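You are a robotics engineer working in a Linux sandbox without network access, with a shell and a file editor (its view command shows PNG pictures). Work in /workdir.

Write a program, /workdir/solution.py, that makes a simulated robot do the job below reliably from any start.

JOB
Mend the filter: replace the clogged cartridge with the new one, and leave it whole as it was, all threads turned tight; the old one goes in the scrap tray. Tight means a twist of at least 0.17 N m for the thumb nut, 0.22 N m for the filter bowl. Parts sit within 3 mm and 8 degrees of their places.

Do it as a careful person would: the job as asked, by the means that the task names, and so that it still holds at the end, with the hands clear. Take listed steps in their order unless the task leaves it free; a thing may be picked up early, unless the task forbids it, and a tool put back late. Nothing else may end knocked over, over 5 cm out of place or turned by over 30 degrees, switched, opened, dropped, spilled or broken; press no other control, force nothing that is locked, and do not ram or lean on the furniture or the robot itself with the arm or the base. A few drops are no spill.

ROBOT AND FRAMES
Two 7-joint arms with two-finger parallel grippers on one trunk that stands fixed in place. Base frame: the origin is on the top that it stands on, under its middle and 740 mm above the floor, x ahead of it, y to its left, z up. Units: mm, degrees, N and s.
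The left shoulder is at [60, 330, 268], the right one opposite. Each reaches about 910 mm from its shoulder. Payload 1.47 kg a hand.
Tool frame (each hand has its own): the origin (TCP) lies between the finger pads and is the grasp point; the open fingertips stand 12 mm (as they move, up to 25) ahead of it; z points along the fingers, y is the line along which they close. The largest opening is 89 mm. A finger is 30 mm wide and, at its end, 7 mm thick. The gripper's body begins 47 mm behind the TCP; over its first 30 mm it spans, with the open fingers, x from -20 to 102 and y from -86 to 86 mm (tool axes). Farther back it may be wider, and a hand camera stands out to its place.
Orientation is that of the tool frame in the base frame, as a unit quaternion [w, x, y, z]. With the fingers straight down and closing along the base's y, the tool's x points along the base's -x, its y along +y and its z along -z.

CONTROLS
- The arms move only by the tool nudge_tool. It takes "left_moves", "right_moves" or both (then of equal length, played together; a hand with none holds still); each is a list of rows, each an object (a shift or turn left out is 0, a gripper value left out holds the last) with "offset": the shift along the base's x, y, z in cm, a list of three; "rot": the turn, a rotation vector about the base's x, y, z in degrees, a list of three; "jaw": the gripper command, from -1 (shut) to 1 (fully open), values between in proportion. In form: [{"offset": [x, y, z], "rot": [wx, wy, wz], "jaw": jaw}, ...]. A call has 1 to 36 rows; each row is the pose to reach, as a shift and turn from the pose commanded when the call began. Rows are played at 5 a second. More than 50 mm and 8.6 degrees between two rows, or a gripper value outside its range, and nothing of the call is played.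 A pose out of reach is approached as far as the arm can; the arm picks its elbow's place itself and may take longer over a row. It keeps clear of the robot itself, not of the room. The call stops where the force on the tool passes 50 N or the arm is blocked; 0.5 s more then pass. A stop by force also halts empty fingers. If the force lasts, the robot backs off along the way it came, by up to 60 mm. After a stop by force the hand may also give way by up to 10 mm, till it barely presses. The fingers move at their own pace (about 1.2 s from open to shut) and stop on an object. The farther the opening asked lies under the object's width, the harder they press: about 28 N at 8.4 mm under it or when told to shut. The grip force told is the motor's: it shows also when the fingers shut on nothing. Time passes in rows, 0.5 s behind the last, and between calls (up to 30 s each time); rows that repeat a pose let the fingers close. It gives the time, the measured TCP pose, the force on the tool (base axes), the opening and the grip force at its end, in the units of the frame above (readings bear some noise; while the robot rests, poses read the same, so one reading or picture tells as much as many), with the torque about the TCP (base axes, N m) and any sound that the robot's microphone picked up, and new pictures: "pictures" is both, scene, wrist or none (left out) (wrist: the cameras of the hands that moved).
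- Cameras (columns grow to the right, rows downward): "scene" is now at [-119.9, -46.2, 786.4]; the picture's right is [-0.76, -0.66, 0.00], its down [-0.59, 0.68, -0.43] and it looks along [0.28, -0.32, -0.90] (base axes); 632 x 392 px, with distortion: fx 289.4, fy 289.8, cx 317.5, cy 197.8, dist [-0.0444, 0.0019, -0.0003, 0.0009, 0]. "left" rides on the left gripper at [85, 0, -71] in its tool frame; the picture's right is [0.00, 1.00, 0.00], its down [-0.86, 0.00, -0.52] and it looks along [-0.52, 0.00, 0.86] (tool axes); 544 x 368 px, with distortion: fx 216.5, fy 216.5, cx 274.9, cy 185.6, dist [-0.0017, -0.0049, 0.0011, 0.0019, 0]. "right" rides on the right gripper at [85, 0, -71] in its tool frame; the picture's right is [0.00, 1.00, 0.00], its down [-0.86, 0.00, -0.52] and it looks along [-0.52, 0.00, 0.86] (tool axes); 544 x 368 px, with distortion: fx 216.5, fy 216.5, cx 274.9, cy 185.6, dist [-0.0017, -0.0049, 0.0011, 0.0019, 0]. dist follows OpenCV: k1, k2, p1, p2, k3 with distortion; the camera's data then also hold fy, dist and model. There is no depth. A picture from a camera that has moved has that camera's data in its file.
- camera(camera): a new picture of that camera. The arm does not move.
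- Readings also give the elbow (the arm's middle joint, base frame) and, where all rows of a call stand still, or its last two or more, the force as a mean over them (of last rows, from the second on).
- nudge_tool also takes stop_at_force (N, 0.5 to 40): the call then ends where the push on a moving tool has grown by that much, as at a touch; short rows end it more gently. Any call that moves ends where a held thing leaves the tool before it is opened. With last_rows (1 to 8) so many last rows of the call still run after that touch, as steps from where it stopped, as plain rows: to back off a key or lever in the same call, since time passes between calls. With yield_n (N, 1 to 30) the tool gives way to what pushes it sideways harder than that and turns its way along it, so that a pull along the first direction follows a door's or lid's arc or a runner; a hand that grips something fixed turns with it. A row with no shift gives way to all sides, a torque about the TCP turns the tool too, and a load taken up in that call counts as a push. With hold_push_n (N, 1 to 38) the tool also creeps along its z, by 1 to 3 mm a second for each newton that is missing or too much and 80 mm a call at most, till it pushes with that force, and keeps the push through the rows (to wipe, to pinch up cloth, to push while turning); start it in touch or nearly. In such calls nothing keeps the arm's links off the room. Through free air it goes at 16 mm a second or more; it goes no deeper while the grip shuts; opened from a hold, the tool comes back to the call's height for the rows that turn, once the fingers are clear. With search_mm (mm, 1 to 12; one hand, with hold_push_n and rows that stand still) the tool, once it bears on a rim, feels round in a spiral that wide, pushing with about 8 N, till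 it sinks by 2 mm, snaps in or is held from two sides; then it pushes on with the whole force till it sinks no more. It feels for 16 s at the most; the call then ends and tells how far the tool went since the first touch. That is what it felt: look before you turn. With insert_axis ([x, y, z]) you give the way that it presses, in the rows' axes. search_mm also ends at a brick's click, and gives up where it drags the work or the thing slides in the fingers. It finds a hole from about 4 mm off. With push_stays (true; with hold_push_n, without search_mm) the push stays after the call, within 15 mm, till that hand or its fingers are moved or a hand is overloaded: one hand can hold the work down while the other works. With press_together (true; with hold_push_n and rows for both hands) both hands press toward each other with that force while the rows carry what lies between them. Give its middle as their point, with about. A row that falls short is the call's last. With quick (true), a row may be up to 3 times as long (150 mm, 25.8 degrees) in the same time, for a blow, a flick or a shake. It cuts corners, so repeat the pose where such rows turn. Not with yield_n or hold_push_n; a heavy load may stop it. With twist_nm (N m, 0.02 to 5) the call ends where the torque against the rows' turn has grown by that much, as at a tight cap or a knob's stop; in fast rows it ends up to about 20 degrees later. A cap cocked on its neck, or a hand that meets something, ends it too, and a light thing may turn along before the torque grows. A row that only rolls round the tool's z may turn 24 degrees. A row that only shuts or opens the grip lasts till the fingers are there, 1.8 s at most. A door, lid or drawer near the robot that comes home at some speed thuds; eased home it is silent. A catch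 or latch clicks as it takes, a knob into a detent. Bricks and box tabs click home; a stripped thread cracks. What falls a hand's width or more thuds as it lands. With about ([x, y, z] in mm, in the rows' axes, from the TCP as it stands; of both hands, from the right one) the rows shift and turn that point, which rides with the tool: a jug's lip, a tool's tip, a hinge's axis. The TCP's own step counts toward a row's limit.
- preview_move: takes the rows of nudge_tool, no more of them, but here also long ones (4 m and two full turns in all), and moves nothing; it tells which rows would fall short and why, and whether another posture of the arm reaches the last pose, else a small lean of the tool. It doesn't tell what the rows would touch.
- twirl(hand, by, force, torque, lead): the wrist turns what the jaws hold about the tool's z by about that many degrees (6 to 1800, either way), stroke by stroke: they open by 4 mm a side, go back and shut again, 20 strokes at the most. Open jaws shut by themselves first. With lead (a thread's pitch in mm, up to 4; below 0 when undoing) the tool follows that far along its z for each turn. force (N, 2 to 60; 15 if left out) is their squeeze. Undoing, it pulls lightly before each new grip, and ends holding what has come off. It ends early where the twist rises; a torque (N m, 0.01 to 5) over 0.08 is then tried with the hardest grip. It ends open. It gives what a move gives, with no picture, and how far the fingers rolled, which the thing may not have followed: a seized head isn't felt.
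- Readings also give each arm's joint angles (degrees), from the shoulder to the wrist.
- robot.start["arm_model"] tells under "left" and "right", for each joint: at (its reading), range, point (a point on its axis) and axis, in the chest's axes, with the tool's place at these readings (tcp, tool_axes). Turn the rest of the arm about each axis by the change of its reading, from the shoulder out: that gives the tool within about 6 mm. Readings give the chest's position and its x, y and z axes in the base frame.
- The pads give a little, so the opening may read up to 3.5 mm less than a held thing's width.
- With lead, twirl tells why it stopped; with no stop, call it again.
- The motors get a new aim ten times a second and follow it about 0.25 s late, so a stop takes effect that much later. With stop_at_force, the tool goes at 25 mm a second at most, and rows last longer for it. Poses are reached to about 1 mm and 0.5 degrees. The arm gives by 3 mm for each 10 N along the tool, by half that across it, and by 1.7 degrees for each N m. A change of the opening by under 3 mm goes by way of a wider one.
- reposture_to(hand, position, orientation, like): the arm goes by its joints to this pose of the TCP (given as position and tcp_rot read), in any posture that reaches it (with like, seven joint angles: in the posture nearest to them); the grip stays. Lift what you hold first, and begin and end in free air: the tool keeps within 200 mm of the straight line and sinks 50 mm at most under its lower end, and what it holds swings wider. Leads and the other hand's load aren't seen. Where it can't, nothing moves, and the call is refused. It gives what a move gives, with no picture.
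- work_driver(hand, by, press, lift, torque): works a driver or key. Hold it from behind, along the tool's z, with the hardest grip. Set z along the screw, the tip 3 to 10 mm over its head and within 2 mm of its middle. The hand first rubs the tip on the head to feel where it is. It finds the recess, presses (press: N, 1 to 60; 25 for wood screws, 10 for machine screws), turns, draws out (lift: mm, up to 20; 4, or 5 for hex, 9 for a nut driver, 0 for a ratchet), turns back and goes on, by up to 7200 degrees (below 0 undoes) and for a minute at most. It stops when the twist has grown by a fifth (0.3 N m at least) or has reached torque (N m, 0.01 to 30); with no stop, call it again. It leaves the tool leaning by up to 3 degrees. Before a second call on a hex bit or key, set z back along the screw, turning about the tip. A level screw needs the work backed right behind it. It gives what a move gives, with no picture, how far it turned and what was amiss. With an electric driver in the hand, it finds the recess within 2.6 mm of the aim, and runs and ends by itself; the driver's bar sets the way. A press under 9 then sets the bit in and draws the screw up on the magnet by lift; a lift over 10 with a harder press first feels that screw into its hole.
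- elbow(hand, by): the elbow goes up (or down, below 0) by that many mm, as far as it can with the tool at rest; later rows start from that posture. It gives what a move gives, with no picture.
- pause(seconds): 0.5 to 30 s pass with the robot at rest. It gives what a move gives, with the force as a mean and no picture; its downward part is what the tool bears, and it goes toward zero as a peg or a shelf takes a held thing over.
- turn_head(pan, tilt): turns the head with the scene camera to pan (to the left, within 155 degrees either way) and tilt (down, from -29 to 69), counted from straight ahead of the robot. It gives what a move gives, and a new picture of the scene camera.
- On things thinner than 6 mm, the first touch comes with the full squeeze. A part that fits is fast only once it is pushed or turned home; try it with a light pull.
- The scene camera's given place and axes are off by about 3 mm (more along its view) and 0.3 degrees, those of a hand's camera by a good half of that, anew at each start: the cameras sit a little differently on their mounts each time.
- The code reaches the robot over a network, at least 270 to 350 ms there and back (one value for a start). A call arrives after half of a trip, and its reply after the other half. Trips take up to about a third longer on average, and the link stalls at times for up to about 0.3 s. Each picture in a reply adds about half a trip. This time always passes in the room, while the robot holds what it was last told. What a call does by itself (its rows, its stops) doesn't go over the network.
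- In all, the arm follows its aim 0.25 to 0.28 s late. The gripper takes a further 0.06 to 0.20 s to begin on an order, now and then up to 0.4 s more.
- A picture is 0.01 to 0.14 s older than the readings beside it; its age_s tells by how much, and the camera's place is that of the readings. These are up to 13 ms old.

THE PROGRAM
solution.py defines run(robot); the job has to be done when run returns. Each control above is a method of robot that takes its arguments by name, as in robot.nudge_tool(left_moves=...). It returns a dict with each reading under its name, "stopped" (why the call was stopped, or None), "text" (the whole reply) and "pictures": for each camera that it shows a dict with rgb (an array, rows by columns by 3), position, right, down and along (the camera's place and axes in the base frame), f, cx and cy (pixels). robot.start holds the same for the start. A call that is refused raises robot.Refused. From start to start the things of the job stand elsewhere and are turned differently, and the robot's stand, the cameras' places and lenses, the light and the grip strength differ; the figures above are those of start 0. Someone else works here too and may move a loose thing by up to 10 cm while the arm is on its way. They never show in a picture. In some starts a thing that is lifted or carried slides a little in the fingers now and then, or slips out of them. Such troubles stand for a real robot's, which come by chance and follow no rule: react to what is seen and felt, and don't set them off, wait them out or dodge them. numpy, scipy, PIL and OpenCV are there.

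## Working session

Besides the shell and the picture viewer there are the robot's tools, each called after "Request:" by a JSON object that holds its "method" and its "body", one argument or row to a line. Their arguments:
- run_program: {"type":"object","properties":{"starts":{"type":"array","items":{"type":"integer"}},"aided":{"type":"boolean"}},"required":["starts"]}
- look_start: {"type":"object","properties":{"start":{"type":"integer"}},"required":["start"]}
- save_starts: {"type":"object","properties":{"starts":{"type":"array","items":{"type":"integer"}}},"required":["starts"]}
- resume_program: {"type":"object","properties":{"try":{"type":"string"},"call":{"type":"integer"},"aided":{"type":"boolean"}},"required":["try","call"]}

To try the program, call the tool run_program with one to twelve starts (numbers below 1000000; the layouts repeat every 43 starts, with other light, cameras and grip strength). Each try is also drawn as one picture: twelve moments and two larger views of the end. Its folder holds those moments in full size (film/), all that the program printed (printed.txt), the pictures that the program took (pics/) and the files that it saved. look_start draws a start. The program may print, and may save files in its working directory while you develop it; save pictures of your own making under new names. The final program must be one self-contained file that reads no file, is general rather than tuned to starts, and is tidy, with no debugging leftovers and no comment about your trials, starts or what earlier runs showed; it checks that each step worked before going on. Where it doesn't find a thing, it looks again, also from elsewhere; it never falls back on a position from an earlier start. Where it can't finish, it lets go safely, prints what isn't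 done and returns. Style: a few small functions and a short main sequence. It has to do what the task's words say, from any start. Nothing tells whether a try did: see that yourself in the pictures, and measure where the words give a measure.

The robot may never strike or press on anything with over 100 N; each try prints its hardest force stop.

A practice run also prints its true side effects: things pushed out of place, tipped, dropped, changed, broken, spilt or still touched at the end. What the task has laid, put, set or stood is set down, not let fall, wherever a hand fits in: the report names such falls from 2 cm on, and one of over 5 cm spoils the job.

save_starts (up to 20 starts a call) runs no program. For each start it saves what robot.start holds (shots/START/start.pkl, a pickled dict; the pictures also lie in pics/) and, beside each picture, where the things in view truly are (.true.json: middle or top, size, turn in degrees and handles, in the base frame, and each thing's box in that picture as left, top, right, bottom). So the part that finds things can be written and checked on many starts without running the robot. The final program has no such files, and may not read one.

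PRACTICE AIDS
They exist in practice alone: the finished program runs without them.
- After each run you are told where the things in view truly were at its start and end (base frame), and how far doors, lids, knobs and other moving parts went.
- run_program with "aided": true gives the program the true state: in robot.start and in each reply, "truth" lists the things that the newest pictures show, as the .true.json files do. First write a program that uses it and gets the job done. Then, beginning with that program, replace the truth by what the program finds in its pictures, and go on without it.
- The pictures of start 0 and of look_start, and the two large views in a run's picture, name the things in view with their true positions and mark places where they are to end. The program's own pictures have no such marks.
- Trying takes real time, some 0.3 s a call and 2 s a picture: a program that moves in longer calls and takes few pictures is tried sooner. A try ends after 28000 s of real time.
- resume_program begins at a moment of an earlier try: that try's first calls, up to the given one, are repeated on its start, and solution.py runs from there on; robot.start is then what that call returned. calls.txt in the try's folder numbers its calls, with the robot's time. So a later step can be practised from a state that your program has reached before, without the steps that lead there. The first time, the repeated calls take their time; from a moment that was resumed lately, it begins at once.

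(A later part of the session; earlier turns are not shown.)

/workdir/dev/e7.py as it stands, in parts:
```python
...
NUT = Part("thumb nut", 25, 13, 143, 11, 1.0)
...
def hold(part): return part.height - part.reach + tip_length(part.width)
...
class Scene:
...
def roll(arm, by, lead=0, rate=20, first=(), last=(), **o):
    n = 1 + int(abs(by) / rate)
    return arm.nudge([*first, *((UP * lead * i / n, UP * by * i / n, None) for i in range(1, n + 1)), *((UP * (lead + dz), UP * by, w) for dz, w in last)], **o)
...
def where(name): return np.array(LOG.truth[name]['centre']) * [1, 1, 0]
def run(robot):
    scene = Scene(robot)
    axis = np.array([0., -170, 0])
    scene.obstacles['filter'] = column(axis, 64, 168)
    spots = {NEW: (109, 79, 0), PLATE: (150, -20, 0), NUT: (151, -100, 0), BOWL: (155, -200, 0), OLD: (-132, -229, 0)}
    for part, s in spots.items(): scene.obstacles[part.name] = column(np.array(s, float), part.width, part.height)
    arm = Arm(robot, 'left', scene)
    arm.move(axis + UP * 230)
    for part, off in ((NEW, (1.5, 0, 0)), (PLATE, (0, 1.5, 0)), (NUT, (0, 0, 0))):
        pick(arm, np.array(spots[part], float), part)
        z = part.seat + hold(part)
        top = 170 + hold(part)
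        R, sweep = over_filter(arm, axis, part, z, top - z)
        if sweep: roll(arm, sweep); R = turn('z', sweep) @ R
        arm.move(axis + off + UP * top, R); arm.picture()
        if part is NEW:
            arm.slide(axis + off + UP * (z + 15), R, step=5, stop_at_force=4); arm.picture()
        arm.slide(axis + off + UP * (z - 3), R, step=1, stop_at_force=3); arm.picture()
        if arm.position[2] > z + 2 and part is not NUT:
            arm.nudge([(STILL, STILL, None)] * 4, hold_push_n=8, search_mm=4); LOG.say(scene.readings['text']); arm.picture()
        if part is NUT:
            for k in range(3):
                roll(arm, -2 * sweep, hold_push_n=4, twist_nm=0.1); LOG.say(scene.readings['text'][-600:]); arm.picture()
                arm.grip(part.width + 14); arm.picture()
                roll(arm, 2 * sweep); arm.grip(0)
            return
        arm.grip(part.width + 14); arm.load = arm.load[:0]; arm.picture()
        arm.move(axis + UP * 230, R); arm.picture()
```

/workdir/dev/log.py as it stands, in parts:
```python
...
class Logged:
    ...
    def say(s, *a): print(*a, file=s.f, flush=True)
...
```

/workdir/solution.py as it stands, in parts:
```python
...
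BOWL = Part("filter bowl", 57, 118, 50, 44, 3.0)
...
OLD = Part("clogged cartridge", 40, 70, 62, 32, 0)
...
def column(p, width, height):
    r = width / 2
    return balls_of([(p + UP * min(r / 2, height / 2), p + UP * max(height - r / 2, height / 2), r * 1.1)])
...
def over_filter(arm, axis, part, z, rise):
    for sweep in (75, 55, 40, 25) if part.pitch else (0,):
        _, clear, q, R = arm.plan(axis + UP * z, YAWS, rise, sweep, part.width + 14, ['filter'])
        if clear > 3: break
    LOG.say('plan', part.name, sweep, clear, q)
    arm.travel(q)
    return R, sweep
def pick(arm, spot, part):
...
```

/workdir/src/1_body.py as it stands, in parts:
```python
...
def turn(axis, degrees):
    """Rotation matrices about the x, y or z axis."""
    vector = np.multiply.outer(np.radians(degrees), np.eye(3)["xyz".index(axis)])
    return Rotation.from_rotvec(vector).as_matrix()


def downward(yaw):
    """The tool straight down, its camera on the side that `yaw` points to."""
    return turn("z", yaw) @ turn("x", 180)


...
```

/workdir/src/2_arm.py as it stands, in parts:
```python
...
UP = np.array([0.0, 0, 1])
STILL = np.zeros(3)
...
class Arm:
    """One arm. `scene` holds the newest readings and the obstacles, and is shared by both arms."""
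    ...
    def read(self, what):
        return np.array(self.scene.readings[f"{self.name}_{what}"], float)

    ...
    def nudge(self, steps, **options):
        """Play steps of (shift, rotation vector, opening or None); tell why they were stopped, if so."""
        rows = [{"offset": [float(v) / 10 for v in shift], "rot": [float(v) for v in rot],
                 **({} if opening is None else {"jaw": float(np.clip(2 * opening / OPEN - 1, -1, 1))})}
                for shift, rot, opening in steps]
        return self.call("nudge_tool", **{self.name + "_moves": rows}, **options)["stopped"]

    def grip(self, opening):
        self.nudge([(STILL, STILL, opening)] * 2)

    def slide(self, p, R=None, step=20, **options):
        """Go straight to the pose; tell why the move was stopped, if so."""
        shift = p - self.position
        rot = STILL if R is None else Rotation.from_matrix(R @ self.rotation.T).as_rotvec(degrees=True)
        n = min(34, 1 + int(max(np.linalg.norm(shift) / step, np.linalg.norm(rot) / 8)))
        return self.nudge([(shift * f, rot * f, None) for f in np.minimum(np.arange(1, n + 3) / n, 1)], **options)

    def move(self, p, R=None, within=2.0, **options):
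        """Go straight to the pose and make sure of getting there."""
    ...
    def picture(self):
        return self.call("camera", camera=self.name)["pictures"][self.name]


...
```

```bash
cd /workdir && cut -c1-330 runs/013_start0/log.txt | sed -e "s/('clogg[^)]*)//; s/('filte[^)]*)//"
```

```text
1 t538 l slide<move [  -1.3 -169.4  230.3] yaw-20 tilt0 F [-0.   0.1  0.3] Tz 0.05 w 60.4 0.0 q      [290.0, -90.0]
2 t539 l grip<pick [  -1.3 -169.4  230.1] yaw-20 tilt0 F [-0.1 -0.4 -0.2] Tz -0.04 w 64.1 0.1 q      [290.0, -90.0]
3 t541 l repose<travel<hover<pick [ 78.2 -52.1 301.8] yaw1 tilt7 F [0.6 0.3 0.3] Tz 0.01 w 64.1 0.0 q [72, -19, 16, 123, -2, 76, 90] qerr2    
4 t543 l repose<travel<hover<pick [108.7  79.2 330. ] yaw20 tilt0 F [ 0.2  0.2 -0.4] Tz 0.0 w 64.1 0.0 q [78, -44, 0, 137, 0, 87, 99] qerr3    
5 t545 l repose<travel<hover<pick [108.9  79.4 131.9] yaw20 tilt0 F [ 0.9 -0.5  0.3] Tz 0.02 w 64.1 0.0 q [79, -37, 0, 166, 0, 51, 99] qerr2    
6 camera left picture<pick [('new c', [109.0, 79.0, 35.0], 99.0, 0), ('seal ', [150.0, -20.0, 6.0], 47.0, 0), ('thumb', [151.0, -100.0, 7.0], -116.0, 0), , ]
7 t549 l slide<move<pick [109.1  78.7  62.7] yaw20 tilt0 F [-0.  -0.1 -0.1] Tz 0.03 w 64.1 0.0 q   {'stop_at_force': 6}   [320.0, -110.0]
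8 t551 l grip<pick [109.1  78.7  62.8] yaw20 tilt0 F [-0.1 -0.2  0.2] Tz -0.01 w 38.9 26.9 q      [320.0, -110.0]
9 t553 l slide<move<pick [108.6  78.9 131.1] yaw20 tilt0 F [-0.   0.3 -0.2] Tz -0.03 w 38.9 26.7 q      [330.0, -130.0]
10 camera left picture<pick [('new c', [108.0, 79.0, 103.0], 98.0, 0), ('seal ', [150.0, -20.0, 6.0], 47.0, 0), ('thumb', [151.0, -100.0, 7.0], -116.0, 0), , ]
plan new cartridge 0 38.795412776194 [ 66.6   7.4  31.8 108.7  -4.3  65.1 100. ]
11 t557 l repose<travel<over_filter [ 83.6 -48.2 195.4] yaw10 tilt6 F [-0.5 -0.8  0.1] Tz -0.02 w 38.9 26.6 q [71, -15, 18, 137, -2, 58, 99] qerr2    
12 t558 l repose<travel<over_filter [  -0.5 -169.9  232.5] yaw-0 tilt0 F [ 0.4  0.4 -1.2] Tz 0.01 w 38.7 25.6 q [66, 7, 32, 109, -4, 65, 100] qerr0    
13 t560 l slide<move [   2.5 -169.6  231.4] yaw0 tilt0 F [-0.  -0.2 -0.5] Tz -0.02 w 38.7 25.9 q      [310.0, -70.0]
14 camera left picture [('new c', [2.0, -170.0, 204.0], 75.0, 0), ('seal ', [150.0, -20.0, 6.0], 47.0, 0), ('thumb', [151.0, -100.0, 7.0], -116.0, 0), , ]
15 t565 l slide [   1.  -169.7  138.6] yaw-0 tilt0 F [ 0.   0.3 -0.2] Tz 0.02 w 38.7 25.6 q   {'stop_at_force': 4}   [310.0, -70.0]
16 camera left picture [('new c', [1.0, -170.0, 111.0], 75.0, 0), ('seal ', [150.0, -20.0, 6.0], 47.0, 0), ('thumb', [151.0, -100.0, 7.0], -116.0, 0), , ]
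17 t569 l slide [   0.4 -169.8  130.5] yaw0 tilt0 F [-2.4 -0.4 -0.4] Tz -0.01 w 38.7 25.9 q   {'stop_at_force': 3} STOP 10 (left hand): the force on the tool changed by as much as   [50.0, -70.0]
18 camera left picture [('new c', [0.0, -170.0, 103.0], 75.0, 0), ('seal ', [150.0, -20.0, 6.0], 47.0, 0), ('thumb', [151.0, -100.0, 7.0], -116.0, 0), , ]
19 t587 l  [  -0.8 -169.3  125.1] yaw1 tilt1 F [-0.7  0.1  7.4] Tz -0.07 w 38.7 26.3 q [68, 15, 30, 118, -11, 49, 106]  {'hold_push_n': 8, 'search_mm': 4}  {'the left tool went since the first touch': [-1.5, 0.4, 0.1]} [50.0, -70.0]
t: 586.7
left_position: [-0.8, -169.3, 125.1]
left_tcp_rot: [0.004, 1.0, 0.008, 0.004]
left_contact_force: [2.9, 0.1, 10.0]
left_mean force: [-0.68, 0.14, 7.39]
left_torque: [0.17, -0.04, -0.07]
left_gripper_width: 38.7
left_grip_force: 26.3
left_joint angles: [68.3, 15.2, 30.3, 118.3, -10.8, 48.7, 105.7]
left_elbow: [81.0, 207.7, 541.4]
right_position: [309.2, -764.0, 940.0]
right_tcp_rot: [0.768, 0.231, 0.4, -0.443]
right_contact_force: [0.6, -0.4, -0.3]
right_mean force: [-0.01, 0.03, -0.02]
right_torque: [0.0, 0.0, -0.02]
right_gripper_width: 88.8
right_grip_force: 0.1
right_joint angles: [118.6, -40.0, -2.1, 35.0, 2.2, -50.0, 1.5]
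right_elbow: [132.9, -457.6, 527.0]
left joints allow a turn about the tool's z of: [50.0, -70.0]
the left tool went since the first touch: [-1.5, 0.4, 0.1]
chest position: [-0.0, -0.0, 267.9]
chest axes: [[1.0, 0.0, 0.0], [0.0, 1.0, -0.0001], [0.0, 0.0001, 1.0]]
head pan, tilt: [-49.1, 64.6]
20 camera left picture [('new c', [-1.0, -170.0, 97.0], 76.0, 1), ('seal ', [150.0, -20.0, 6.0], 47.0, 0), ('thumb', [151.0, -100.0, 7.0], -116.0, 0), , ]
21 t589 l grip [  -0.4 -169.2  125.1] yaw1 tilt0 F [ 0.1  0.2 -0.1] Tz -0.01 w 53.9 0.0 q      [50.0, -70.0]
22 camera left picture [('new c', [0.0, -170.0, 97.0], 76.0, 0), ('seal ', [150.0, -20.0, 6.0], 47.0, 0), ('thumb', [151.0, -100.0, 7.0], -116.0, 0), , ]
23 t592 l slide<move [  -2.2 -166.8  223.8] yaw-0 tilt0 F [0.2 0.1 0.2] Tz 0.0 w 53.9 0.1 q      [310.0, -70.0]
24 t594 l slide<move [   1.1 -170.1  230.3] yaw-0 tilt0 F [0.1 0.1 0.1] Tz 0.01 w 53.9 0.2 q      [310.0, -70.0]
25 camera left picture [('new c', [0.0, -170.0, 97.0], 76.0, 0), ('seal ', [150.0, -20.0, 6.0], 47.0, 0), ('thumb', [151.0, -100.0, 7.0], -116.0, 0), , ]
26 t596 l grip<pick [   1.1 -170.1  230.3] yaw-0 tilt0 F [ 0.  -0.2 -0.1] Tz 0.03 w 60.7 0.2 q      [310.0, -70.0]
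27 t598 l repose<travel<hover<pick [   0.5 -169.7  330.4] yaw-0 tilt0 F [-0.3  0.   0.2] Tz -0.02 w 60.7 0.1 q [58, 6, 42, 95, -4, 80, 100] qerr1    
28 t600 l repose<travel<hover<pick [  52.5 -127.   255.3] yaw-20 tilt12 F [0.1 0.8 0. ] Tz 0.0 w 60.7 0.1 q [25, 15, 72, 104, -10, 82, 79] qerr1    
29 t602 l repose<travel<hover<pick [ 97.2 -78.8 267.7] yaw-41 tilt12 F [ 0.5  1.  -0.5] Tz -0.01 w 60.7 0.1 q [-10, 25, 104, 112, -17, 84, 59] qerr1    
30 t603 l repose<travel<hover<pick [150.5 -20.2 330.5] yaw-60 tilt0 F [-0.2 -0.2  0. ] Tz 0.0 w 60.7 0.1 q [-42, 38, 134, 121, -26, 87, 41] qerr1    
31 t605 l repose<travel<hover<pick [149.9 -20.1  95.6] yaw-60 tilt0 F [-0.6 -0.5 -0.9] Tz 0.02 w 60.7 0.1 q [-33, 24, 107, 148, -33, 44, 40] qerr1    
32 camera left picture<pick [('new c', [0.0, -170.0, 97.0], 76.0, 0), ('seal ', [150.0, -20.0, 6.0], 47.0, 0), ('thumb', [151.0, -100.0, 7.0], -116.0, 0), , ]
33 t610 l slide<move<pick [149.9 -20.6  26.7] yaw-60 tilt0 F [ 0.1  0.  -0.2] Tz 0.0 w 60.7 0.0 q   {'stop_at_force': 6}   [240.0, -150.0]
34 t612 l grip<pick [149.9 -20.8  26.5] yaw-60 tilt0 F [-0.1 -0.1  0.3] Tz -0.01 w 36.1 28.2 q      [240.0, -150.0]
35 t614 l slide<move<pick [150.4 -19.3  97. ] yaw-60 tilt0 F [-0.1  0.2  0.1] Tz -0.01 w 36.1 28.1 q      [240.0, -150.0]
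36 camera left picture<pick [('new c', [0.0, -170.0, 97.0], 76.0, 0), ('seal ', [150.0, -19.0, 76.0], 47.0, 0), ('thumb', [151.0, -100.0, 7.0], -116.0, 0), , ]
plan seal plate 0 43.25241466665844 [ 73.2   8.9  24.8 112.4  -4.3  59.6  80. ]
37 t616 l repose<travel<over_filter [129.  -70.9 112.9] yaw-45 tilt6 F [0.8 0.6 0. ] Tz 0.0 w 36.1 27.3 q [-2, 16, 84, 134, -21, 52, 52] qerr1    
38 t618 l repose<travel<over_filter [  83.1 -128.2  164.3] yaw-31 tilt6 F [-0.2  0.4 -0.5] Tz 0.01 w 36.1 27.9 q [30, 12, 61, 119, -13, 61, 66] qerr0    
39 t620 l repose<travel<over_filter [   0.4 -170.1  259.8] yaw-20 tilt0 F [ 1.   0.8 -0.1] Tz 0.01 w 36.1 27.9 q [62, 7, 37, 105, -4, 69, 80] qerr0    
40 t621 l repose<travel<over_filter [  -0.2 -170.7  196.2] yaw-20 tilt0 F [-0.1  0.   0.1] Tz -0.03 w 36.1 28.2 q [72, 9, 26, 112, -5, 59, 80] qerr1    
41 t622 l slide<move [   0.1 -168.7  196.3] yaw-20 tilt0 F [ 0.2  0.1 -0.2] Tz -0.03 w 36.1 27.9 q      [20.0, -90.0]
42 camera left picture [('new c', [0.0, -170.0, 97.0], 76.0, 0), ('seal ', [0.0, -169.0, 175.0], 87.0, 0), ('thumb', [151.0, -100.0, 7.0], -116.0, 0), , ]
43 t627 l slide [   0.1 -168.8  178.9] yaw-20 tilt0 F [ 0.4 -0.8  1. ] Tz 0.04 w 36.1 28.1 q   {'stop_at_force': 3} STOP 18 (left hand): the force on the tool changed by as much as   [20.0, -90.0]
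44 camera left picture [('new c', [0.0, -170.0, 97.0], 76.0, 0), ('seal ', [0.0, -169.0, 158.0], 87.0, 0), ('thumb', [151.0, -100.0, 7.0], -116.0, 0), , ]
45 t631 l  [  -0.4 -170.3  158.5] yaw-20 tilt0 F [ 0.9 -0.4  3.2] Tz 0.01 w 36.1 28.2 q [72, 12, 26, 116, -6, 54, 81]  {'hold_push_n': 8, 'search_mm': 4} STOP 4 (left hand): it sank and bears again, or is held from two  {'the left tool went since the first touch': [0.0, -1.1, -19.9]} [20.0, -90.0]
t: 631.2
left_position: [-0.4, -170.3, 158.5]
left_tcp_rot: [-0.001, 0.985, -0.174, -0.003]
left_contact_force: [-0.1, -0.2, 0.3]
left_mean force: [0.95, -0.42, 3.2]
left_torque: [-0.02, -0.01, 0.01]
left_gripper_width: 36.1
left_grip_force: 28.2
left_joint angles: [72.1, 11.9, 25.9, 115.5, -5.9, 54.0, 81.1]
left_elbow: [73.8, 220.2, 543.5]
right_position: [309.2, -764.0, 940.0]
right_tcp_rot: [0.768, 0.231, 0.4, -0.443]
right_contact_force: [0.2, -0.1, -0.4]
right_mean force: [-0.11, -0.03, 0.0]
right_torque: [0.01, 0.01, 0.01]
right_gripper_width: 88.8
right_grip_force: 0.0
right_joint angles: [118.6, -40.0, -2.1, 35.1, 2.2, -50.0, 1.5]
right_elbow: [132.4, -457.6, 528.3]
left joints allow a turn about the tool's z of: [20.0, -90.0]
the left tool went since the first touch: [0.0, -1.1, -19.9]
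chest position: [-0.0, -0.0, 267.9]
chest axes: [[1.0, 0.0, 0.0], [0.0, 1.0, 0.0], [0.0, 0.0, 1.0]]
head pan, tilt: [-49.1, 64.6]
stopped in row 4 (left hand): it sank and bears again, or is held from two sides; the commanded pose is now the measured one
46 camera left picture [('new c', [0.0, -170.0, 97.0], 76.0, 0), ('seal ', [-1.0, -170.0, 138.0], 87.0, 0), ('thumb', [151.0, -100.0, 7.0], -116.0, 0), , ]
47 t633 l grip [  -0.3 -170.5  158.5] yaw-20 tilt0 F [0.1 0.1 0.1] Tz -0.03 w 51.1 0.2 q      [20.0, -90.0]
48 camera left picture [('new c', [0.0, -170.0, 97.0], 76.0, 0), ('seal ', [-1.0, -170.0, 138.0], 87.0, 0), ('thumb', [151.0, -100.0, 7.0], -116.0, 0), , ]
49 t636 l slide<move [  -0.7 -170.5  229.7] yaw-20 tilt0 F [-0.1  0.5  0.2] Tz 0.03 w 51.1 0.1 q      [290.0, -90.0]
50 camera left picture [('new c', [0.0, -170.0, 97.0], 76.0, 0), ('seal ', [-1.0, -170.0, 138.0], 87.0, 0), ('thumb', [151.0, -100.0, 7.0], -116.0, 0), , ]
51 t638 l grip<pick [  -0.7 -170.5  229.4] yaw-20 tilt0 F [-0.  0.  0.] Tz 0.02 w 48.6 0.1 q      [290.0, -90.0]
52 t640 l repose<travel<hover<pick [  -0.5 -170.9  260.8] yaw-20 tilt0 F [ 0.   0.2 -0.6] Tz 0.01 w 48.6 0.1 q [71, 6, 27, 105, -3, 70, 79] qerr5    
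53 t642 l repose<travel<hover<pick [ 150.9 -100.2  259.9] yaw-40 tilt0 F [0.  0.1 1.1] Tz -0.02 w 48.6 0.0 q [92, -7, -13, 119, -2, 68, 39] qerr5    
54 t643 l repose<travel<hover<pick [151.3 -99.7  96.6] yaw-40 tilt0 F [-0.2  0.2  1.1] Tz -0.02 w 48.6 0.0 q [61, 6, 17, 134, -3, 41, 40] qerr1    
55 camera left picture<pick [('new c', [0.0, -170.0, 97.0], 76.0, 0), ('seal ', [-1.0, -170.0, 138.0], 87.0, 0), ('thumb', [151.0, -100.0, 7.0], -116.0, 0), , ]
56 t648 l slide<move<pick [ 151.7 -100.3   27. ] yaw-40 tilt0 F [-0.2  0.   0.1] Tz -0.02 w 48.6 0.2 q   {'stop_at_force': 6}   [260.0, -170.0]
57 t650 l grip<pick [ 151.7 -100.3   27. ] yaw-40 tilt0 F [-0.   0.2  0.1] Tz 0.01 w 24.0 28.0 q      [260.0, -170.0]
58 t652 l slide<move<pick [ 149.6 -100.4   96.9] yaw-40 tilt0 F [-0.3 -0.   0.2] Tz -0.01 w 24.0 16.0 q      [220.0, -130.0]
59 camera left picture<pick [('new c', [0.0, -170.0, 97.0], 76.0, 0), ('seal ', [-1.0, -170.0, 138.0], 87.0, 0), ('thumb', [149.0, -100.0, 76.0], -115.0, 0), , ]
plan thumb nut 75 20.643219485746272 [ 73.1   8.9  25.  112.4  -4.3  59.7 -80. ]
60 t654 l repose<travel<over_filter [ 154.5 -103.7  148.8] yaw-40 tilt2 F [ 1.2  0.4 -0.2] Tz 0.02 w 24.0 27.7 q [60, 1, 18, 130, -3, 49, 41] qerr24    
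61 t656 l repose<travel<over_filter [149.6 -99.9 200. ] yaw-40 tilt0 F [-0.1  0.  -0.3] Tz -0.03 w 24.0 28.0 q [101, -4, -23, 126, -2, 58, 40] qerr7    
62 t659 l repose<travel<over_filter [  82.4 -141.2  198.8] yaw-110 tilt3 F [ 0.4 -1.3 -0.3] Tz -0.01 w 24.0 27.3 q [103, 2, -15, 119, -2, 59, -20] qerr16    
63 t661 l repose<travel<over_filter [   0.1 -170.3  197.1] yaw-180 tilt0 F [-0.5 -0.4 -0.7] Tz 0.03 w 24.0 28.3 q [71, 9, 27, 112, -5, 60, -80] qerr2    
64 t663 l roll [  -0.4 -169.8  197.5] yaw-105 tilt0 F [-0.3 -0.8 -0.1] Tz 0.01 w 24.0 27.8 q      [170.0, -20.0]
65 t664 l slide<move [  -0.3 -169.9  196.7] yaw-105 tilt0 F [0.4 0.1 0.2] Tz -0.02 w 24.0 27.9 q      [170.0, -20.0]
66 camera left picture [('new c', [0.0, -170.0, 97.0], 76.0, 0), ('seal ', [-1.0, -170.0, 138.0], 87.0, 0), ('thumb', [0.0, -169.0, 179.0], -180.0, 0), , ]
67 t670 l slide [   0.1 -170.6  175.7] yaw-105 tilt0 F [-0.9 -1.1 -0.4] Tz -0.03 w 24.0 27.8 q   {'stop_at_force': 3} STOP 23 (left hand): the force on the tool changed by as much as   [170.0, -10.0]
68 camera left picture [('new c', [0.0, -170.0, 97.0], 76.0, 0), ('seal ', [-1.0, -170.0, 138.0], 87.0, 0), ('thumb', [1.0, -170.0, 158.0], -180.0, 0), , ]
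69 t673 l roll [  -0.4 -168.8  173.2] yaw105 tilt0 F [-1.3  2.7  3.5] Tz 0.01 w 24.0 27.5 q   {'hold_push_n': 4, 'twist_nm': 0.1}   [50.0, -170.0]
orce: 27.5
left_joint angles: [58.8, 12.2, 40.3, 114.6, -9.4, 56.4, -151.5]
left_elbow: [87.0, 228.0, 546.0]
right_position: [309.2, -764.0, 940.0]
right_tcp_rot: [0.768, 0.231, 0.4, -0.443]
right_contact_force: [0.4, -1.3, 0.3]
right_torque: [0.0, 0.0, 0.03]
right_gripper_width: 88.8
right_grip_force: 0.0
right_joint angles: [118.6, -40.0, -2.1, 35.0, 2.2, -50.0, 1.5]
right_elbow: [130.7, -458.1, 526.6]
left joints allow a turn about the tool's z of: [50.0, -170.0]
chest position: [-0.0, -0.0, 267.9]
chest axes: [[1.0, 0.0, 0.0], [0.0, 1.0, 0.0], [0.0, 0.0, 1.0]]
head pan, tilt: [-49.1, 64.6]
70 camera left picture [('new c', [0.0, -170.0, 97.0], 76.0, 0), ('seal ', [-1.0, -170.0, 138.0], 87.0, 0), ('thumb', [0.0, -170.0, 155.0], 30.0, 0), , ]
71 t675 l grip [  -0.3 -168.8  173.1] yaw105 tilt0 F [-0.5 -0.   0.1] Tz -0.02 w 39.0 0.1 q      [50.0, -170.0]
72 camera left picture [('new c', [0.0, -170.0, 97.0], 76.0, 0), ('seal ', [-1.0, -170.0, 138.0], 87.0, 0), ('thumb', [0.0, -170.0, 155.0], 30.0, 0), , ]
73 t678 l roll [   1.2 -170.1  171.4] yaw-105 tilt0 F [ 0.2 -0.1  0.6] Tz -0.01 w 39.0 0.1 q      [200.0, -10.0]
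74 t680 l grip [   0.  -169.8  171.3] yaw-105 tilt0 F [-1.3  0.4  0.4] Tz 0.03 w 23.9 28.1 q      [200.0, -10.0]
75 t683 l roll [  -0.1 -169.9  170.8] yaw105 tilt0 F [-2.8  1.8  4. ] Tz 0.03 w 23.9 27.5 q   {'hold_push_n': 4, 'twist_nm': 0.1}   [50.0, -170.0]
7.5
left_joint angles: [53.9, 13.7, 45.8, 114.5, -12.1, 56.4, -149.1]
left_elbow: [91.4, 223.6, 545.6]
right_position: [309.2, -764.0, 940.0]
right_tcp_rot: [0.768, 0.231, 0.4, -0.443]
right_contact_force: [-1.3, -0.7, -0.1]
right_torque: [-0.01, -0.01, 0.01]
right_gripper_width: 88.8
right_grip_force: 0.1
right_joint angles: [118.6, -40.0, -2.1, 35.0, 2.3, -50.0, 1.5]
right_elbow: [130.0, -459.5, 528.0]
left joints allow a turn about the tool's z of: [50.0, -170.0]
chest position: [-0.0, -0.0, 267.9]
chest axes: [[1.0, 0.0, 0.0], [0.0, 1.0, 0.0], [0.0, 0.0, 1.0]]
head pan, tilt: [-49.1, 64.6]
76 camera left picture [('new c', [0.0, -170.0, 97.0], 76.0, 0), ('seal ', [-1.0, -170.0, 138.0], 87.0, 0), ('thumb', [0.0, -170.0, 155.0], -120.0, 0), , ]
77 t685 l grip [  -0.1 -169.9  170.9] yaw105 tilt0 F [-0.3 -0.   0. ] Tz 0.01 w 39.0 0.0 q      [50.0, -170.0]
78 camera left picture [('new c', [0.0, -170.0, 97.0], 76.0, 0), ('seal ', [-1.0, -170.0, 138.0], 87.0, 0), ('thumb', [0.0, -170.0, 155.0], -120.0, 0), , ]
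79 t688 l roll [   0.6 -169.9  168.7] yaw-105 tilt0 F [ 0.5 -0.4 -1.2] Tz 0.02 w 39.0 0.0 q      [200.0, -20.0]
80 t690 l grip [   0.1 -169.8  168.6] yaw-105 tilt0 F [-0.7  0.3  0.1] Tz 0.02 w 23.6 28.1 q      [200.0, -20.0]
81 t692 l roll [  -0.1 -170.3  168.3] yaw105 tilt0 F [-2.4  0.3  3.5] Tz 0.04 w 23.6 28.0 q   {'hold_push_n': 4, 'twist_nm': 0.1}   [50.0, -170.0]
e: 28.0
left_joint angles: [49.6, 15.2, 50.5, 114.6, -14.2, 56.3, -147.9]
left_elbow: [100.2, 222.4, 542.7]
right_position: [309.2, -764.0, 940.0]
right_tcp_rot: [0.768, 0.231, 0.4, -0.443]
right_contact_force: [-0.4, -0.3, 0.1]
right_torque: [0.01, 0.0, 0.0]
right_gripper_width: 88.8
right_grip_force: 0.1
right_joint angles: [118.6, -40.0, -2.1, 35.0, 2.2, -50.0, 1.5]
right_elbow: [130.2, -457.4, 527.6]
left joints allow a turn about the tool's z of: [50.0, -170.0]
chest position: [-0.0, -0.0, 267.9]
chest axes: [[1.0, 0.0, 0.0], [0.0, 1.0, 0.0], [0.0, 0.0, 1.0]]
head pan, tilt: [-49.1, 64.6]
82 camera left picture [('new c', [0.0, -170.0, 97.0], 76.0, 0), ('seal ', [-1.0, -170.0, 138.0], 87.0, 0), ('thumb', [0.0, -170.0, 154.0], 89.0, 0), , ]
83 t695 l grip [   0.6 -169.8  167. ] yaw105 tilt0 F [0.2 0.2 1.2] Tz 0.01 w 39.2 0.0 q      [50.0, -170.0]
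84 camera left picture [('new c', [0.0, -170.0, 97.0], 76.0, 0), ('seal ', [-1.0, -170.0, 138.0], 87.0, 0), ('thumb', [0.0, -170.0, 154.0], 90.0, 0), , ]
85 t698 l roll [   1.4 -170.2  166.5] yaw-105 tilt0 F [-0.1 -0.2 -0.9] Tz 0.0 w 39.2 0.0 q      [200.0, -20.0]
86 t699 l grip [   0.2 -169.7  168.2] yaw-105 tilt0 F [-1.2  0.7  2. ] Tz 0.01 w 24.1 28.2 q      [200.0, -20.0]
cpu 3.7
```

```bash
cd /workdir && python3 - <<'EOF'
s=open('dev/e7.py').read()
s=s[:s.index('def run(robot)')]
s+='''
def screw(arm, axis, part, R, sweep, z):
    for k in range(20):
        arm.move(axis + UP * z, turn('z', sweep) @ R)
        lead = part.pitch * 2 * sweep / 360
        arm.grip(0)
        stopped = roll(arm, -2 * sweep, -lead, twist_nm=0.08); arm.picture()
        if stopped: return
        z -= lead
        arm.nudge([(STILL, STILL, part.width + 14)] * 2)
        roll(arm, 2 * sweep)
def run(robot):
    scene = Scene(robot)
    axis = np.array([0., -170, 0])
    arm = Arm(robot, 'left', scene)
    R = downward(180)
    roll(arm, 150)
    screw(arm, axis, NUT, R, 75, 147.5 + hold(NUT))
    LOG.say(scene.readings['text'])
    arm.grip(39); arm.picture(); arm.move(arm.position, turn('z', 75) @ R); arm.grip(0)
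    for k in range(16):
        roll(arm, -4 if k < 10 else -10, last=[(0, None)] * 3); arm.picture()
'''
open('dev/e8.py','w').write(s)
EOF
cat src/1_body.py src/2_arm.py dev/e8.py dev/log.py > solution.py
```

```text
(no output)
```

Request:
{"method": "resume_program", "body": {
  "try": "runs/013_start0",
  "call": 380,
  "aided": true
}}

```text
start 0: the program ran to its end; ended at 866 s after 107 calls; force stops 0; side effects: wf nut is still touched; picture: runs/014_start0/film.png
truly, at the start (base frame, mm): new cartridge middle [109.0, 79.0, 35.0], turned 99.0 degrees; seal plate middle [0.0, -170.0, 137.0], turned 90.0 degrees; thumb nut middle [0.0, -170.0, 149.0], turned 90.0 degrees; filter bowl middle [0.0, -170.0, 109.0], turned 90.0 degrees; clogged cartridge middle [0.0, -170.0, 97.0], turned 90.0 degrees; scrap tray top [0.0, -500.0, 4.0], turned 90.0 degrees
truly, at the end (base frame, mm): new cartridge middle [0.0, -170.0, 97.0], turned 79.0 degrees; seal plate middle [1.0, -170.0, 137.0], turned 85.0 degrees; thumb nut middle [0.0, -170.0, 149.0], turned 157.0 degrees; filter bowl middle [154.0, -200.0, 59.0], turned -123.0 degrees; clogged cartridge middle [-131.0, -230.0, 35.0], turned 69.0 degrees; scrap tray top [0.0, -500.0, 4.0], turned 90.0 degrees; scrap tray middle [0.0, -500.0, 20.0], turned 90.0 degrees; leaflet middle [-247.0, 127.0, 133.0], turned 110.0 degrees
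```

```bash
cd /workdir && tail -5 runs/013_start0/calls.txt | cut -c1-200; cut -c1-330 runs/014_start0/log.txt | sed -e "s/('clogg[^)]*)//; s/('filte[^)]*)//; s/('new c[^)]*)//; s/picture<//" | grep -v "^right_\|^chest\|<screw.*Tz.* 0.[0-9] q"
```

```text
378 692.8 s camera
379 694.6 s nudge_tool
380 694.9 s camera
381 697.5 s nudge_tool
382 699.3 s nudge_tool
1 t704 l roll [   0.8 -169.   167.3] yaw-105 tilt0 F [-0.1  0.1  0.2] Tz 0.05 w 39.2 0.0 q      [200.0, -20.0]
3 t708 l grip<screw [  -0.3 -170.4  175.4] yaw-105 tilt0 F [0.2 0.  0.2] Tz -0.03 w 24.0 27.5 q      [200.0, -20.0]
4 t710 l roll<screw [  -0.2 -169.6  174.8] yaw105 tilt1 F [1.8 5.2 2.7] Tz 0.06 w 24.0 27.8 q   {'twist_nm': 0.08}   [50.0, -160.0]
5 camera left screw [, ('seal ', [1.0, -170.0, 138.0], 85.0, 0), ('thumb', [0.0, -170.0, 154.0], -61.0, 0), , ]
6 t712 l screw [  -0.2 -169.6  174.8] yaw104 tilt1 F [0.1 0.2 0.1] Tz 0.02 w 39.2 0.0 q      [50.0, -170.0]
9 t718 l grip<screw [  -0.5 -170.6  173.5] yaw-105 tilt0 F [ 0.6 -0.1  0.1] Tz -0.03 w 23.9 27.9 q      [200.0, -20.0]
10 t721 l roll<screw [  -0.3 -169.4  173.1] yaw105 tilt0 F [0.8 1.7 0.3] Tz 0.02 w 23.9 27.9 q   {'twist_nm': 0.08}   [50.0, -170.0]
11 camera left screw [, ('seal ', [1.0, -170.0, 138.0], 85.0, 0), ('thumb', [0.0, -170.0, 153.0], 149.0, 0), , ]
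12 t723 l screw [  -0.9 -169.9  174.1] yaw105 tilt1 F [ 0.5  0.8 -0.5] Tz -0.02 w 38.5 0.1 q      [50.0, -170.0]
15 t728 l grip<screw [  -0.2 -170.7  173. ] yaw-105 tilt0 F [-0.3  0.   0. ] Tz 0.04 w 24.1 27.3 q      [200.0, -20.0]
16 t731 l roll<screw [   0.1 -169.1  172.8] yaw105 tilt0 F [ 0.7  2.  -0.4] Tz -0.05 w 24.1 28.1 q   {'twist_nm': 0.08}   [50.0, -170.0]
17 camera left screw [, ('seal ', [1.0, -170.0, 138.0], 85.0, 0), ('thumb', [0.0, -170.0, 153.0], -1.0, 0), , ]
18 t733 l screw [  -0.9 -169.8  173.7] yaw105 tilt1 F [ 0.2  0.4 -0.7] Tz 0.0 w 38.4 0.1 q      [50.0, -170.0]
21 t739 l grip<screw [  -0.1 -170.   172.4] yaw-105 tilt0 F [ 0.6 -0.3 -0. ] Tz -0.01 w 23.9 28.5 q      [200.0, -20.0]
22 t741 l roll<screw [  -0.1 -170.   172. ] yaw105 tilt0 F [3.3 2.7 2. ] Tz 0.02 w 23.9 28.0 q   {'twist_nm': 0.08}   [50.0, -170.0]
23 camera left screw [, ('seal ', [1.0, -170.0, 138.0], 85.0, 0), ('thumb', [0.0, -170.0, 153.0], -151.0, 0), , ]
24 t743 l screw [  -0.8 -170.3  171.8] yaw105 tilt0 F [0.5 0.4 0.2] Tz 0.0 w 39.3 0.0 q      [50.0, -170.0]
27 t749 l grip<screw [  -0.1 -169.9  173.2] yaw-105 tilt0 F [-1.1  0.4  0.1] Tz 0.01 w 24.2 27.8 q      [200.0, -20.0]
28 t752 l roll<screw [   0.1 -170.   172.8] yaw105 tilt0 F [-2.2 -1.9  1.6] Tz 0.03 w 24.2 27.9 q   {'twist_nm': 0.08}   [50.0, -170.0]
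29 camera left screw [, ('seal ', [1.0, -170.0, 138.0], 85.0, 0), ('thumb', [0.0, -170.0, 152.0], 59.0, 0), , ]
30 t754 l screw [   0.7 -169.3  172.1] yaw105 tilt0 F [-0.5 -0.2  0.2] Tz -0.02 w 38.4 0.1 q      [50.0, -170.0]
33 t759 l grip<screw [  -0.  -170.   171.8] yaw-105 tilt0 F [ 0.8 -0.5 -0.1] Tz 0.02 w 23.9 28.2 q      [200.0, -20.0]
34 t762 l roll<screw [   0.1 -170.   171.4] yaw105 tilt0 F [ 0.5 -0.7  0.3] Tz 0.0 w 23.9 27.7 q   {'twist_nm': 0.08}   [50.0, -170.0]
35 camera left screw [, ('seal ', [1.0, -170.0, 138.0], 85.0, 0), ('thumb', [0.0, -170.0, 152.0], -91.0, 0), , ]
36 t764 l screw [  -0.  -170.   171.3] yaw105 tilt0 F [ 0.1 -0.2 -0. ] Tz 0.0 w 39.4 0.0 q      [50.0, -170.0]
39 t769 l grip<screw [   0.  -169.8  172.2] yaw-105 tilt0 F [ 1.2 -0.4  0. ] Tz 0.0 w 24.0 28.1 q      [200.0, -20.0]
40 t772 l roll<screw [  -0.1 -170.3  171.8] yaw105 tilt0 F [ 2.8 -3.1 -1.1] Tz 0.0 w 24.0 28.6 q   {'twist_nm': 0.08}   [50.0, -170.0]
41 camera left screw [, ('seal ', [1.0, -170.0, 138.0], 85.0, 0), ('thumb', [0.0, -170.0, 151.0], 119.0, 0), , ]
42 t775 l screw [  -0.2 -170.3  171.7] yaw105 tilt0 F [0.1 0.1 0. ] Tz 0.01 w 39.2 0.0 q      [50.0, -170.0]
45 t780 l grip<screw [  -0.1 -169.7  171. ] yaw-105 tilt0 F [ 1.1 -0.2 -0.1] Tz 0.04 w 24.3 27.9 q      [200.0, -20.0]
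46 t783 l roll<screw [   0.  -169.9  170.6] yaw105 tilt0 F [-0.1  0.5  1. ] Tz 0.0 w 24.3 28.0 q   {'twist_nm': 0.08}   [50.0, -170.0]
47 camera left screw [, ('seal ', [1.0, -170.0, 138.0], 85.0, 0), ('thumb', [0.0, -170.0, 151.0], -31.0, 0), , ]
48 t785 l screw [   0.  -169.9  170.5] yaw105 tilt0 F [ 0.2 -0.1 -0. ] Tz 0.03 w 39.1 0.1 q      [50.0, -170.0]
51 t791 l grip<screw [  -0.1 -170.5  171.8] yaw-105 tilt0 F [-0.1  0.2  0.2] Tz 0.0 w 24.2 28.6 q      [200.0, -20.0]
52 t793 l roll<screw [  -0.2 -169.6  171.5] yaw105 tilt0 F [0.2 3.5 1.6] Tz -0.01 w 24.2 27.9 q   {'twist_nm': 0.08}   [50.0, -170.0]
53 camera left screw [, ('seal ', [1.0, -170.0, 138.0], 85.0, 0), ('thumb', [0.0, -170.0, 150.0], 179.0, 0), , ]
54 t795 l screw [   0.7 -170.4  171.4] yaw105 tilt0 F [-0.3  0.7  0.1] Tz 0.01 w 39.2 0.0 q      [50.0, -170.0]
57 t801 l grip<screw [  -0.5 -170.6  170. ] yaw-105 tilt0 F [ 1.  -0.7 -0. ] Tz -0.01 w 24.0 27.6 q      [200.0, -20.0]
58 t804 l roll<screw [  -0.1 -169.3  169.7] yaw105 tilt0 F [1.3 4.  2.4] Tz 0.01 w 24.0 27.8 q   {'twist_nm': 0.08}   [50.0, -170.0]
59 camera left screw [, ('seal ', [1.0, -170.0, 138.0], 85.0, 0), ('thumb', [0.0, -170.0, 150.0], 29.0, 0), , ]
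60 t806 l screw [  -0.1 -169.3  169.6] yaw104 tilt0 F [ 0.2 -0.1  0.1] Tz -0.01 w 39.4 0.0 q      [50.0, -170.0]
63 t812 l grip<screw [   0.1 -169.5  170.3] yaw-105 tilt0 F [0.2 0.  0.1] Tz 0.01 w 24.4 27.6 q      [200.0, -20.0]
64 t814 l roll<screw [   0.1 -170.5  169.9] yaw105 tilt0 F [-2.8 -1.6  0.3] Tz 0.01 w 24.4 28.3 q   {'twist_nm': 0.08}   [50.0, -160.0]
65 camera left screw [, ('seal ', [1.0, -170.0, 138.0], 85.0, 0), ('thumb', [0.0, -170.0, 150.0], -121.0, 0), , ]
66 t816 l screw [   1.4 -170.4  169.6] yaw105 tilt0 F [-0.5 -0.2 -0. ] Tz 0.01 w 38.3 0.0 q      [50.0, -160.0]
69 t822 l grip<screw [   0.  -169.9  169.7] yaw-105 tilt0 F [ 0.  -0.1 -0. ] Tz 0.0 w 24.4 28.4 q      [200.0, -20.0]
70 t824 l roll<screw [   0.3 -170.   169.6] yaw-159 tilt0 F [ 0.2  0.3 -0.4] Tz -0.03 w 24.0 28.0 q   {'twist_nm': 0.08} STOP 5 (left hand): the torque grew by the amount asked; the comm  [150.0, -70.0]
71 camera left screw [, ('seal ', [1.0, -170.0, 137.0], 85.0, 0), ('thumb', [0.0, -170.0, 149.0], -175.0, 0), , ]
taken
72 t826 l grip [   0.3 -170.   169.5] yaw-159 tilt0 F [0.3 0.1 0.2] Tz -0.01 w 39.0 0.0 q      [150.0, -70.0]
73 camera left picture [, ('seal ', [1.0, -170.0, 137.0], 85.0, 0), ('thumb', [0.0, -170.0, 149.0], -175.0, 0), , ]
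74 t829 l slide<move [  -0.1 -170.   169.7] yaw-105 tilt0 F [-0.2  0.4 -0.2] Tz 0.02 w 39.0 0.1 q      [200.0, -20.0]
75 t831 l grip [   0.  -170.   169.7] yaw-105 tilt0 F [-0.1  0.1  0.1] Tz 0.01 w 24.4 27.5 q      [200.0, -20.0]
76 t833 l roll [  -0.1 -170.   169.7] yaw-109 tilt0 F [-1.3  2.6  1.1] Tz 0.06 w 24.4 28.1 q      [200.0, -20.0]
77 camera left picture [, ('seal ', [1.0, -170.0, 137.0], 85.0, 0), ('thumb', [0.0, -170.0, 149.0], -179.0, 0), , ]
78 t835 l roll [  -0.1 -170.   169.7] yaw-113 tilt0 F [-0.2 -0.1 -0.1] Tz 0.12 w 24.4 27.8 q      [200.0, -20.0]
79 camera left picture [, ('seal ', [1.0, -170.0, 137.0], 85.0, 0), ('thumb', [0.0, -170.0, 149.0], 177.0, 0), , ]
80 t837 l roll [  -0.1 -170.   169.7] yaw-117 tilt0 F [-0.   0.1  0.1] Tz 0.14 w 24.4 27.8 q      [190.0, -30.0]
81 camera left picture [, ('seal ', [1.0, -170.0, 137.0], 85.0, 0), ('thumb', [0.0, -170.0, 149.0], 173.0, 0), , ]
82 t839 l roll [  -0.1 -170.   169.7] yaw-121 tilt0 F [-1.4  2.8  0.9] Tz 0.24 w 24.4 28.1 q      [190.0, -30.0]
83 camera left picture [, ('seal ', [1.0, -170.0, 137.0], 85.0, 0), ('thumb', [0.0, -170.0, 149.0], 169.0, 0), , ]
84 t841 l roll [   0.  -170.   169.7] yaw-125 tilt0 F [-2.3 -1.6  0.2] Tz 0.23 w 24.4 27.3 q      [180.0, -40.0]
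85 camera left picture [, ('seal ', [1.0, -170.0, 137.0], 85.0, 0), ('thumb', [0.0, -170.0, 149.0], 166.0, 0), , ]
86 t843 l roll [   0.  -170.   169.7] yaw-129 tilt0 F [-1.2 -1.3 -0.1] Tz 0.14 w 24.8 27.8 q      [180.0, -40.0]
87 camera left picture [, ('seal ', [1.0, -170.0, 137.0], 85.0, 0), ('thumb', [0.0, -170.0, 149.0], 162.0, 0), , ]
88 t846 l roll [  -0.2 -170.4  169.7] yaw-133 tilt0 F [-1.7  2.6  0.2] Tz 0.23 w 24.8 27.8 q      [180.0, -40.0]
89 camera left picture [, ('seal ', [1.0, -170.0, 137.0], 85.0, 0), ('thumb', [0.0, -170.0, 149.0], 161.0, 0), , ]
90 t848 l roll [   0.  -170.1  169.7] yaw-137 tilt0 F [-2.6  0.1 -0.2] Tz 0.1 w 24.8 27.7 q      [170.0, -50.0]
91 camera left picture [, ('seal ', [1.0, -170.0, 137.0], 85.0, 0), ('thumb', [0.0, -170.0, 149.0], 161.0, 0), , ]
92 t850 l roll [   0.3 -169.9  169.7] yaw-141 tilt0 F [-0.7  0.6  0.4] Tz 0.14 w 24.8 27.9 q      [170.0, -50.0]
93 camera left picture [, ('seal ', [1.0, -170.0, 137.0], 85.0, 0), ('thumb', [0.0, -170.0, 149.0], 161.0, 0), , ]
94 t852 l roll [   0.2 -170.   169.7] yaw-145 tilt0 F [ 0.  -0.2  0.4] Tz 0.01 w 24.8 27.8 q      [160.0, -60.0]
95 camera left picture [, ('seal ', [1.0, -170.0, 137.0], 85.0, 0), ('thumb', [0.0, -170.0, 149.0], 161.0, 0), , ]
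96 t854 l roll [   1.  -169.8  169.8] yaw-154 tilt0 F [0.6 0.9 0.5] Tz 0.17 w 24.0 27.4 q      [150.0, -70.0]
97 camera left picture [, ('seal ', [1.0, -170.0, 137.0], 85.0, 0), ('thumb', [0.0, -170.0, 149.0], 161.0, 0), , ]
98 t856 l roll [  -0.1 -170.1  169.8] yaw-165 tilt0 F [-0.4 -0.   0. ] Tz 0.23 w 24.7 27.1 q      [140.0, -80.0]
99 camera left picture [, ('seal ', [1.0, -170.0, 137.0], 85.0, 0), ('thumb', [0.0, -170.0, 149.0], 158.0, 0), , ]
100 t858 l roll [   1.  -169.9  169.8] yaw-175 tilt0 F [ 0.5 -1.5  0.3] Tz 0.09 w 24.7 28.1 q      [130.0, -90.0]
101 camera left picture [, ('seal ', [1.0, -170.0, 137.0], 85.0, 0), ('thumb', [0.0, -170.0, 149.0], 158.0, 0), , ]
102 t861 l roll [   0.1 -170.   170.2] yaw175 tilt0 F [-0.3 -0.3 -0.9] Tz -0.03 w 24.9 27.5 q      [120.0, -100.0]
103 camera left picture [, ('seal ', [1.0, -170.0, 137.0], 85.0, 0), ('thumb', [0.0, -170.0, 149.0], 158.0, 0), , ]
104 t863 l roll [   0.5 -170.1  170.5] yaw166 tilt0 F [ 0.  -0.5 -2.2] Tz 0.29 w 24.8 28.0 q      [110.0, -110.0]
105 camera left picture [, ('seal ', [1.0, -170.0, 137.0], 85.0, 0), ('thumb', [0.0, -170.0, 149.0], 157.0, 0), , ]
106 t866 l roll [  -0.1 -169.9  170.7] yaw155 tilt0 F [ 0.1 -2.3 -2.3] Tz 0.15 w 24.8 27.9 q      [100.0, -120.0]
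107 camera left picture [, ('seal ', [1.0, -170.0, 137.0], 85.0, 0), ('thumb', [0.0, -170.0, 149.0], 157.0, 0), , ]
cpu 0.7
```

```bash
cd /workdir && python3 - <<'EOF'
s=open('dev/e8.py').read()
s=s[:s.index('def run(robot)')]
s+='''
def series(arm, part, R, thrs):
    for thr in thrs:
        arm.grip(part.width + 14); arm.move(arm.position, turn('z', 60) @ R); arm.grip(0)
        roll(arm, -60, rate=2, twist_nm=thr); arm.picture()
def run(robot):
    scene = Scene(robot)
    axis = np.array([0., -170, 0])
    scene.obstacles['filter'] = column(axis, 64, 168)
    spots = {BOWL: (154, -200, 0), OLD: (-132, -229, 0)}
    for part, s in spots.items(): scene.obstacles[part.name] = column(np.array(s, float), part.width, part.height)
    arm = Arm(robot, 'left', scene)
    R = downward(180)
    series(arm, NUT, R, (.15, .2, .25, .3, .35, .4, .5))
    arm.grip(39); arm.move(axis + UP * 230); arm.picture()
    part = BOWL
    pick(arm, np.array(spots[part], float), part)
    z = part.seat + hold(part)
    top = 170 + hold(part)
    R, sweep = over_filter(arm, axis, part, z, top - z)
    roll(arm, sweep); off = np.array([1.5, 0, 0])
    arm.move(axis + off + UP * top, turn('z', sweep) @ R); arm.picture()
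    arm.slide(axis + off + UP * (z + 22), step=5, stop_at_force=4); arm.picture()
    arm.slide(axis + off + UP * (z - 3), step=1, stop_at_force=3); arm.picture()
    roll(arm, -2 * sweep, hold_push_n=4, twist_nm=0.15); arm.picture()
    z = arm.position[2]
    arm.grip(part.width + 14); arm.load = arm.load[:0]; roll(arm, 2 * sweep)
    screw(arm, axis, part, R, sweep, z)
    series(arm, BOWL, R, (.2, .3, .4, .5, .6, .8, 1., 1.2))
    arm.grip(75); arm.move(axis + UP * 230); arm.picture()
'''
open('dev/e9.py','w').write(s)
EOF
cat src/1_body.py src/2_arm.py dev/e9.py dev/log.py > solution.py; sed -n 448,453p runs/014_start0/calls.txt
```

```text
448 820.4 s nudge_tool
449 822.4 s nudge_tool
450 824.1 s nudge_tool
451 824.5 s camera
452 826.3 s nudge_tool
453 826.6 s camera
```

Request:
{"method": "resume_program", "body": {
  "try": "runs/014_start0",
  "call": 451,
  "aided": true
}}

```text
start 0: the program ran to its end; ended at 1092 s after 145 calls; force stops 0; side effects: none; picture: runs/015_start0/film.png
truly, at the start (base frame, mm): new cartridge middle [109.0, 79.0, 35.0], turned 99.0 degrees; seal plate middle [0.0, -170.0, 137.0], turned 90.0 degrees; thumb nut middle [0.0, -170.0, 149.0], turned 90.0 degrees; filter bowl middle [0.0, -170.0, 109.0], turned 90.0 degrees; clogged cartridge middle [0.0, -170.0, 97.0], turned 90.0 degrees; scrap tray top [0.0, -500.0, 4.0], turned 90.0 degrees
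truly, at the end (base frame, mm): new cartridge middle [0.0, -170.0, 97.0], turned 79.0 degrees; seal plate middle [1.0, -170.0, 137.0], turned 85.0 degrees; thumb nut middle [0.0, -170.0, 149.0], turned 154.0 degrees; filter bowl middle [0.0, -170.0, 109.0], turned -150.0 degrees; clogged cartridge middle [-131.0, -230.0, 35.0], turned 69.0 degrees; scrap tray top [0.0, -500.0, 4.0], turned 90.0 degrees; scrap tray middle [0.0, -500.0, 20.0], turned 90.0 degrees; leaflet middle [-247.0, 127.0, 133.0], turned 110.0 degrees
```

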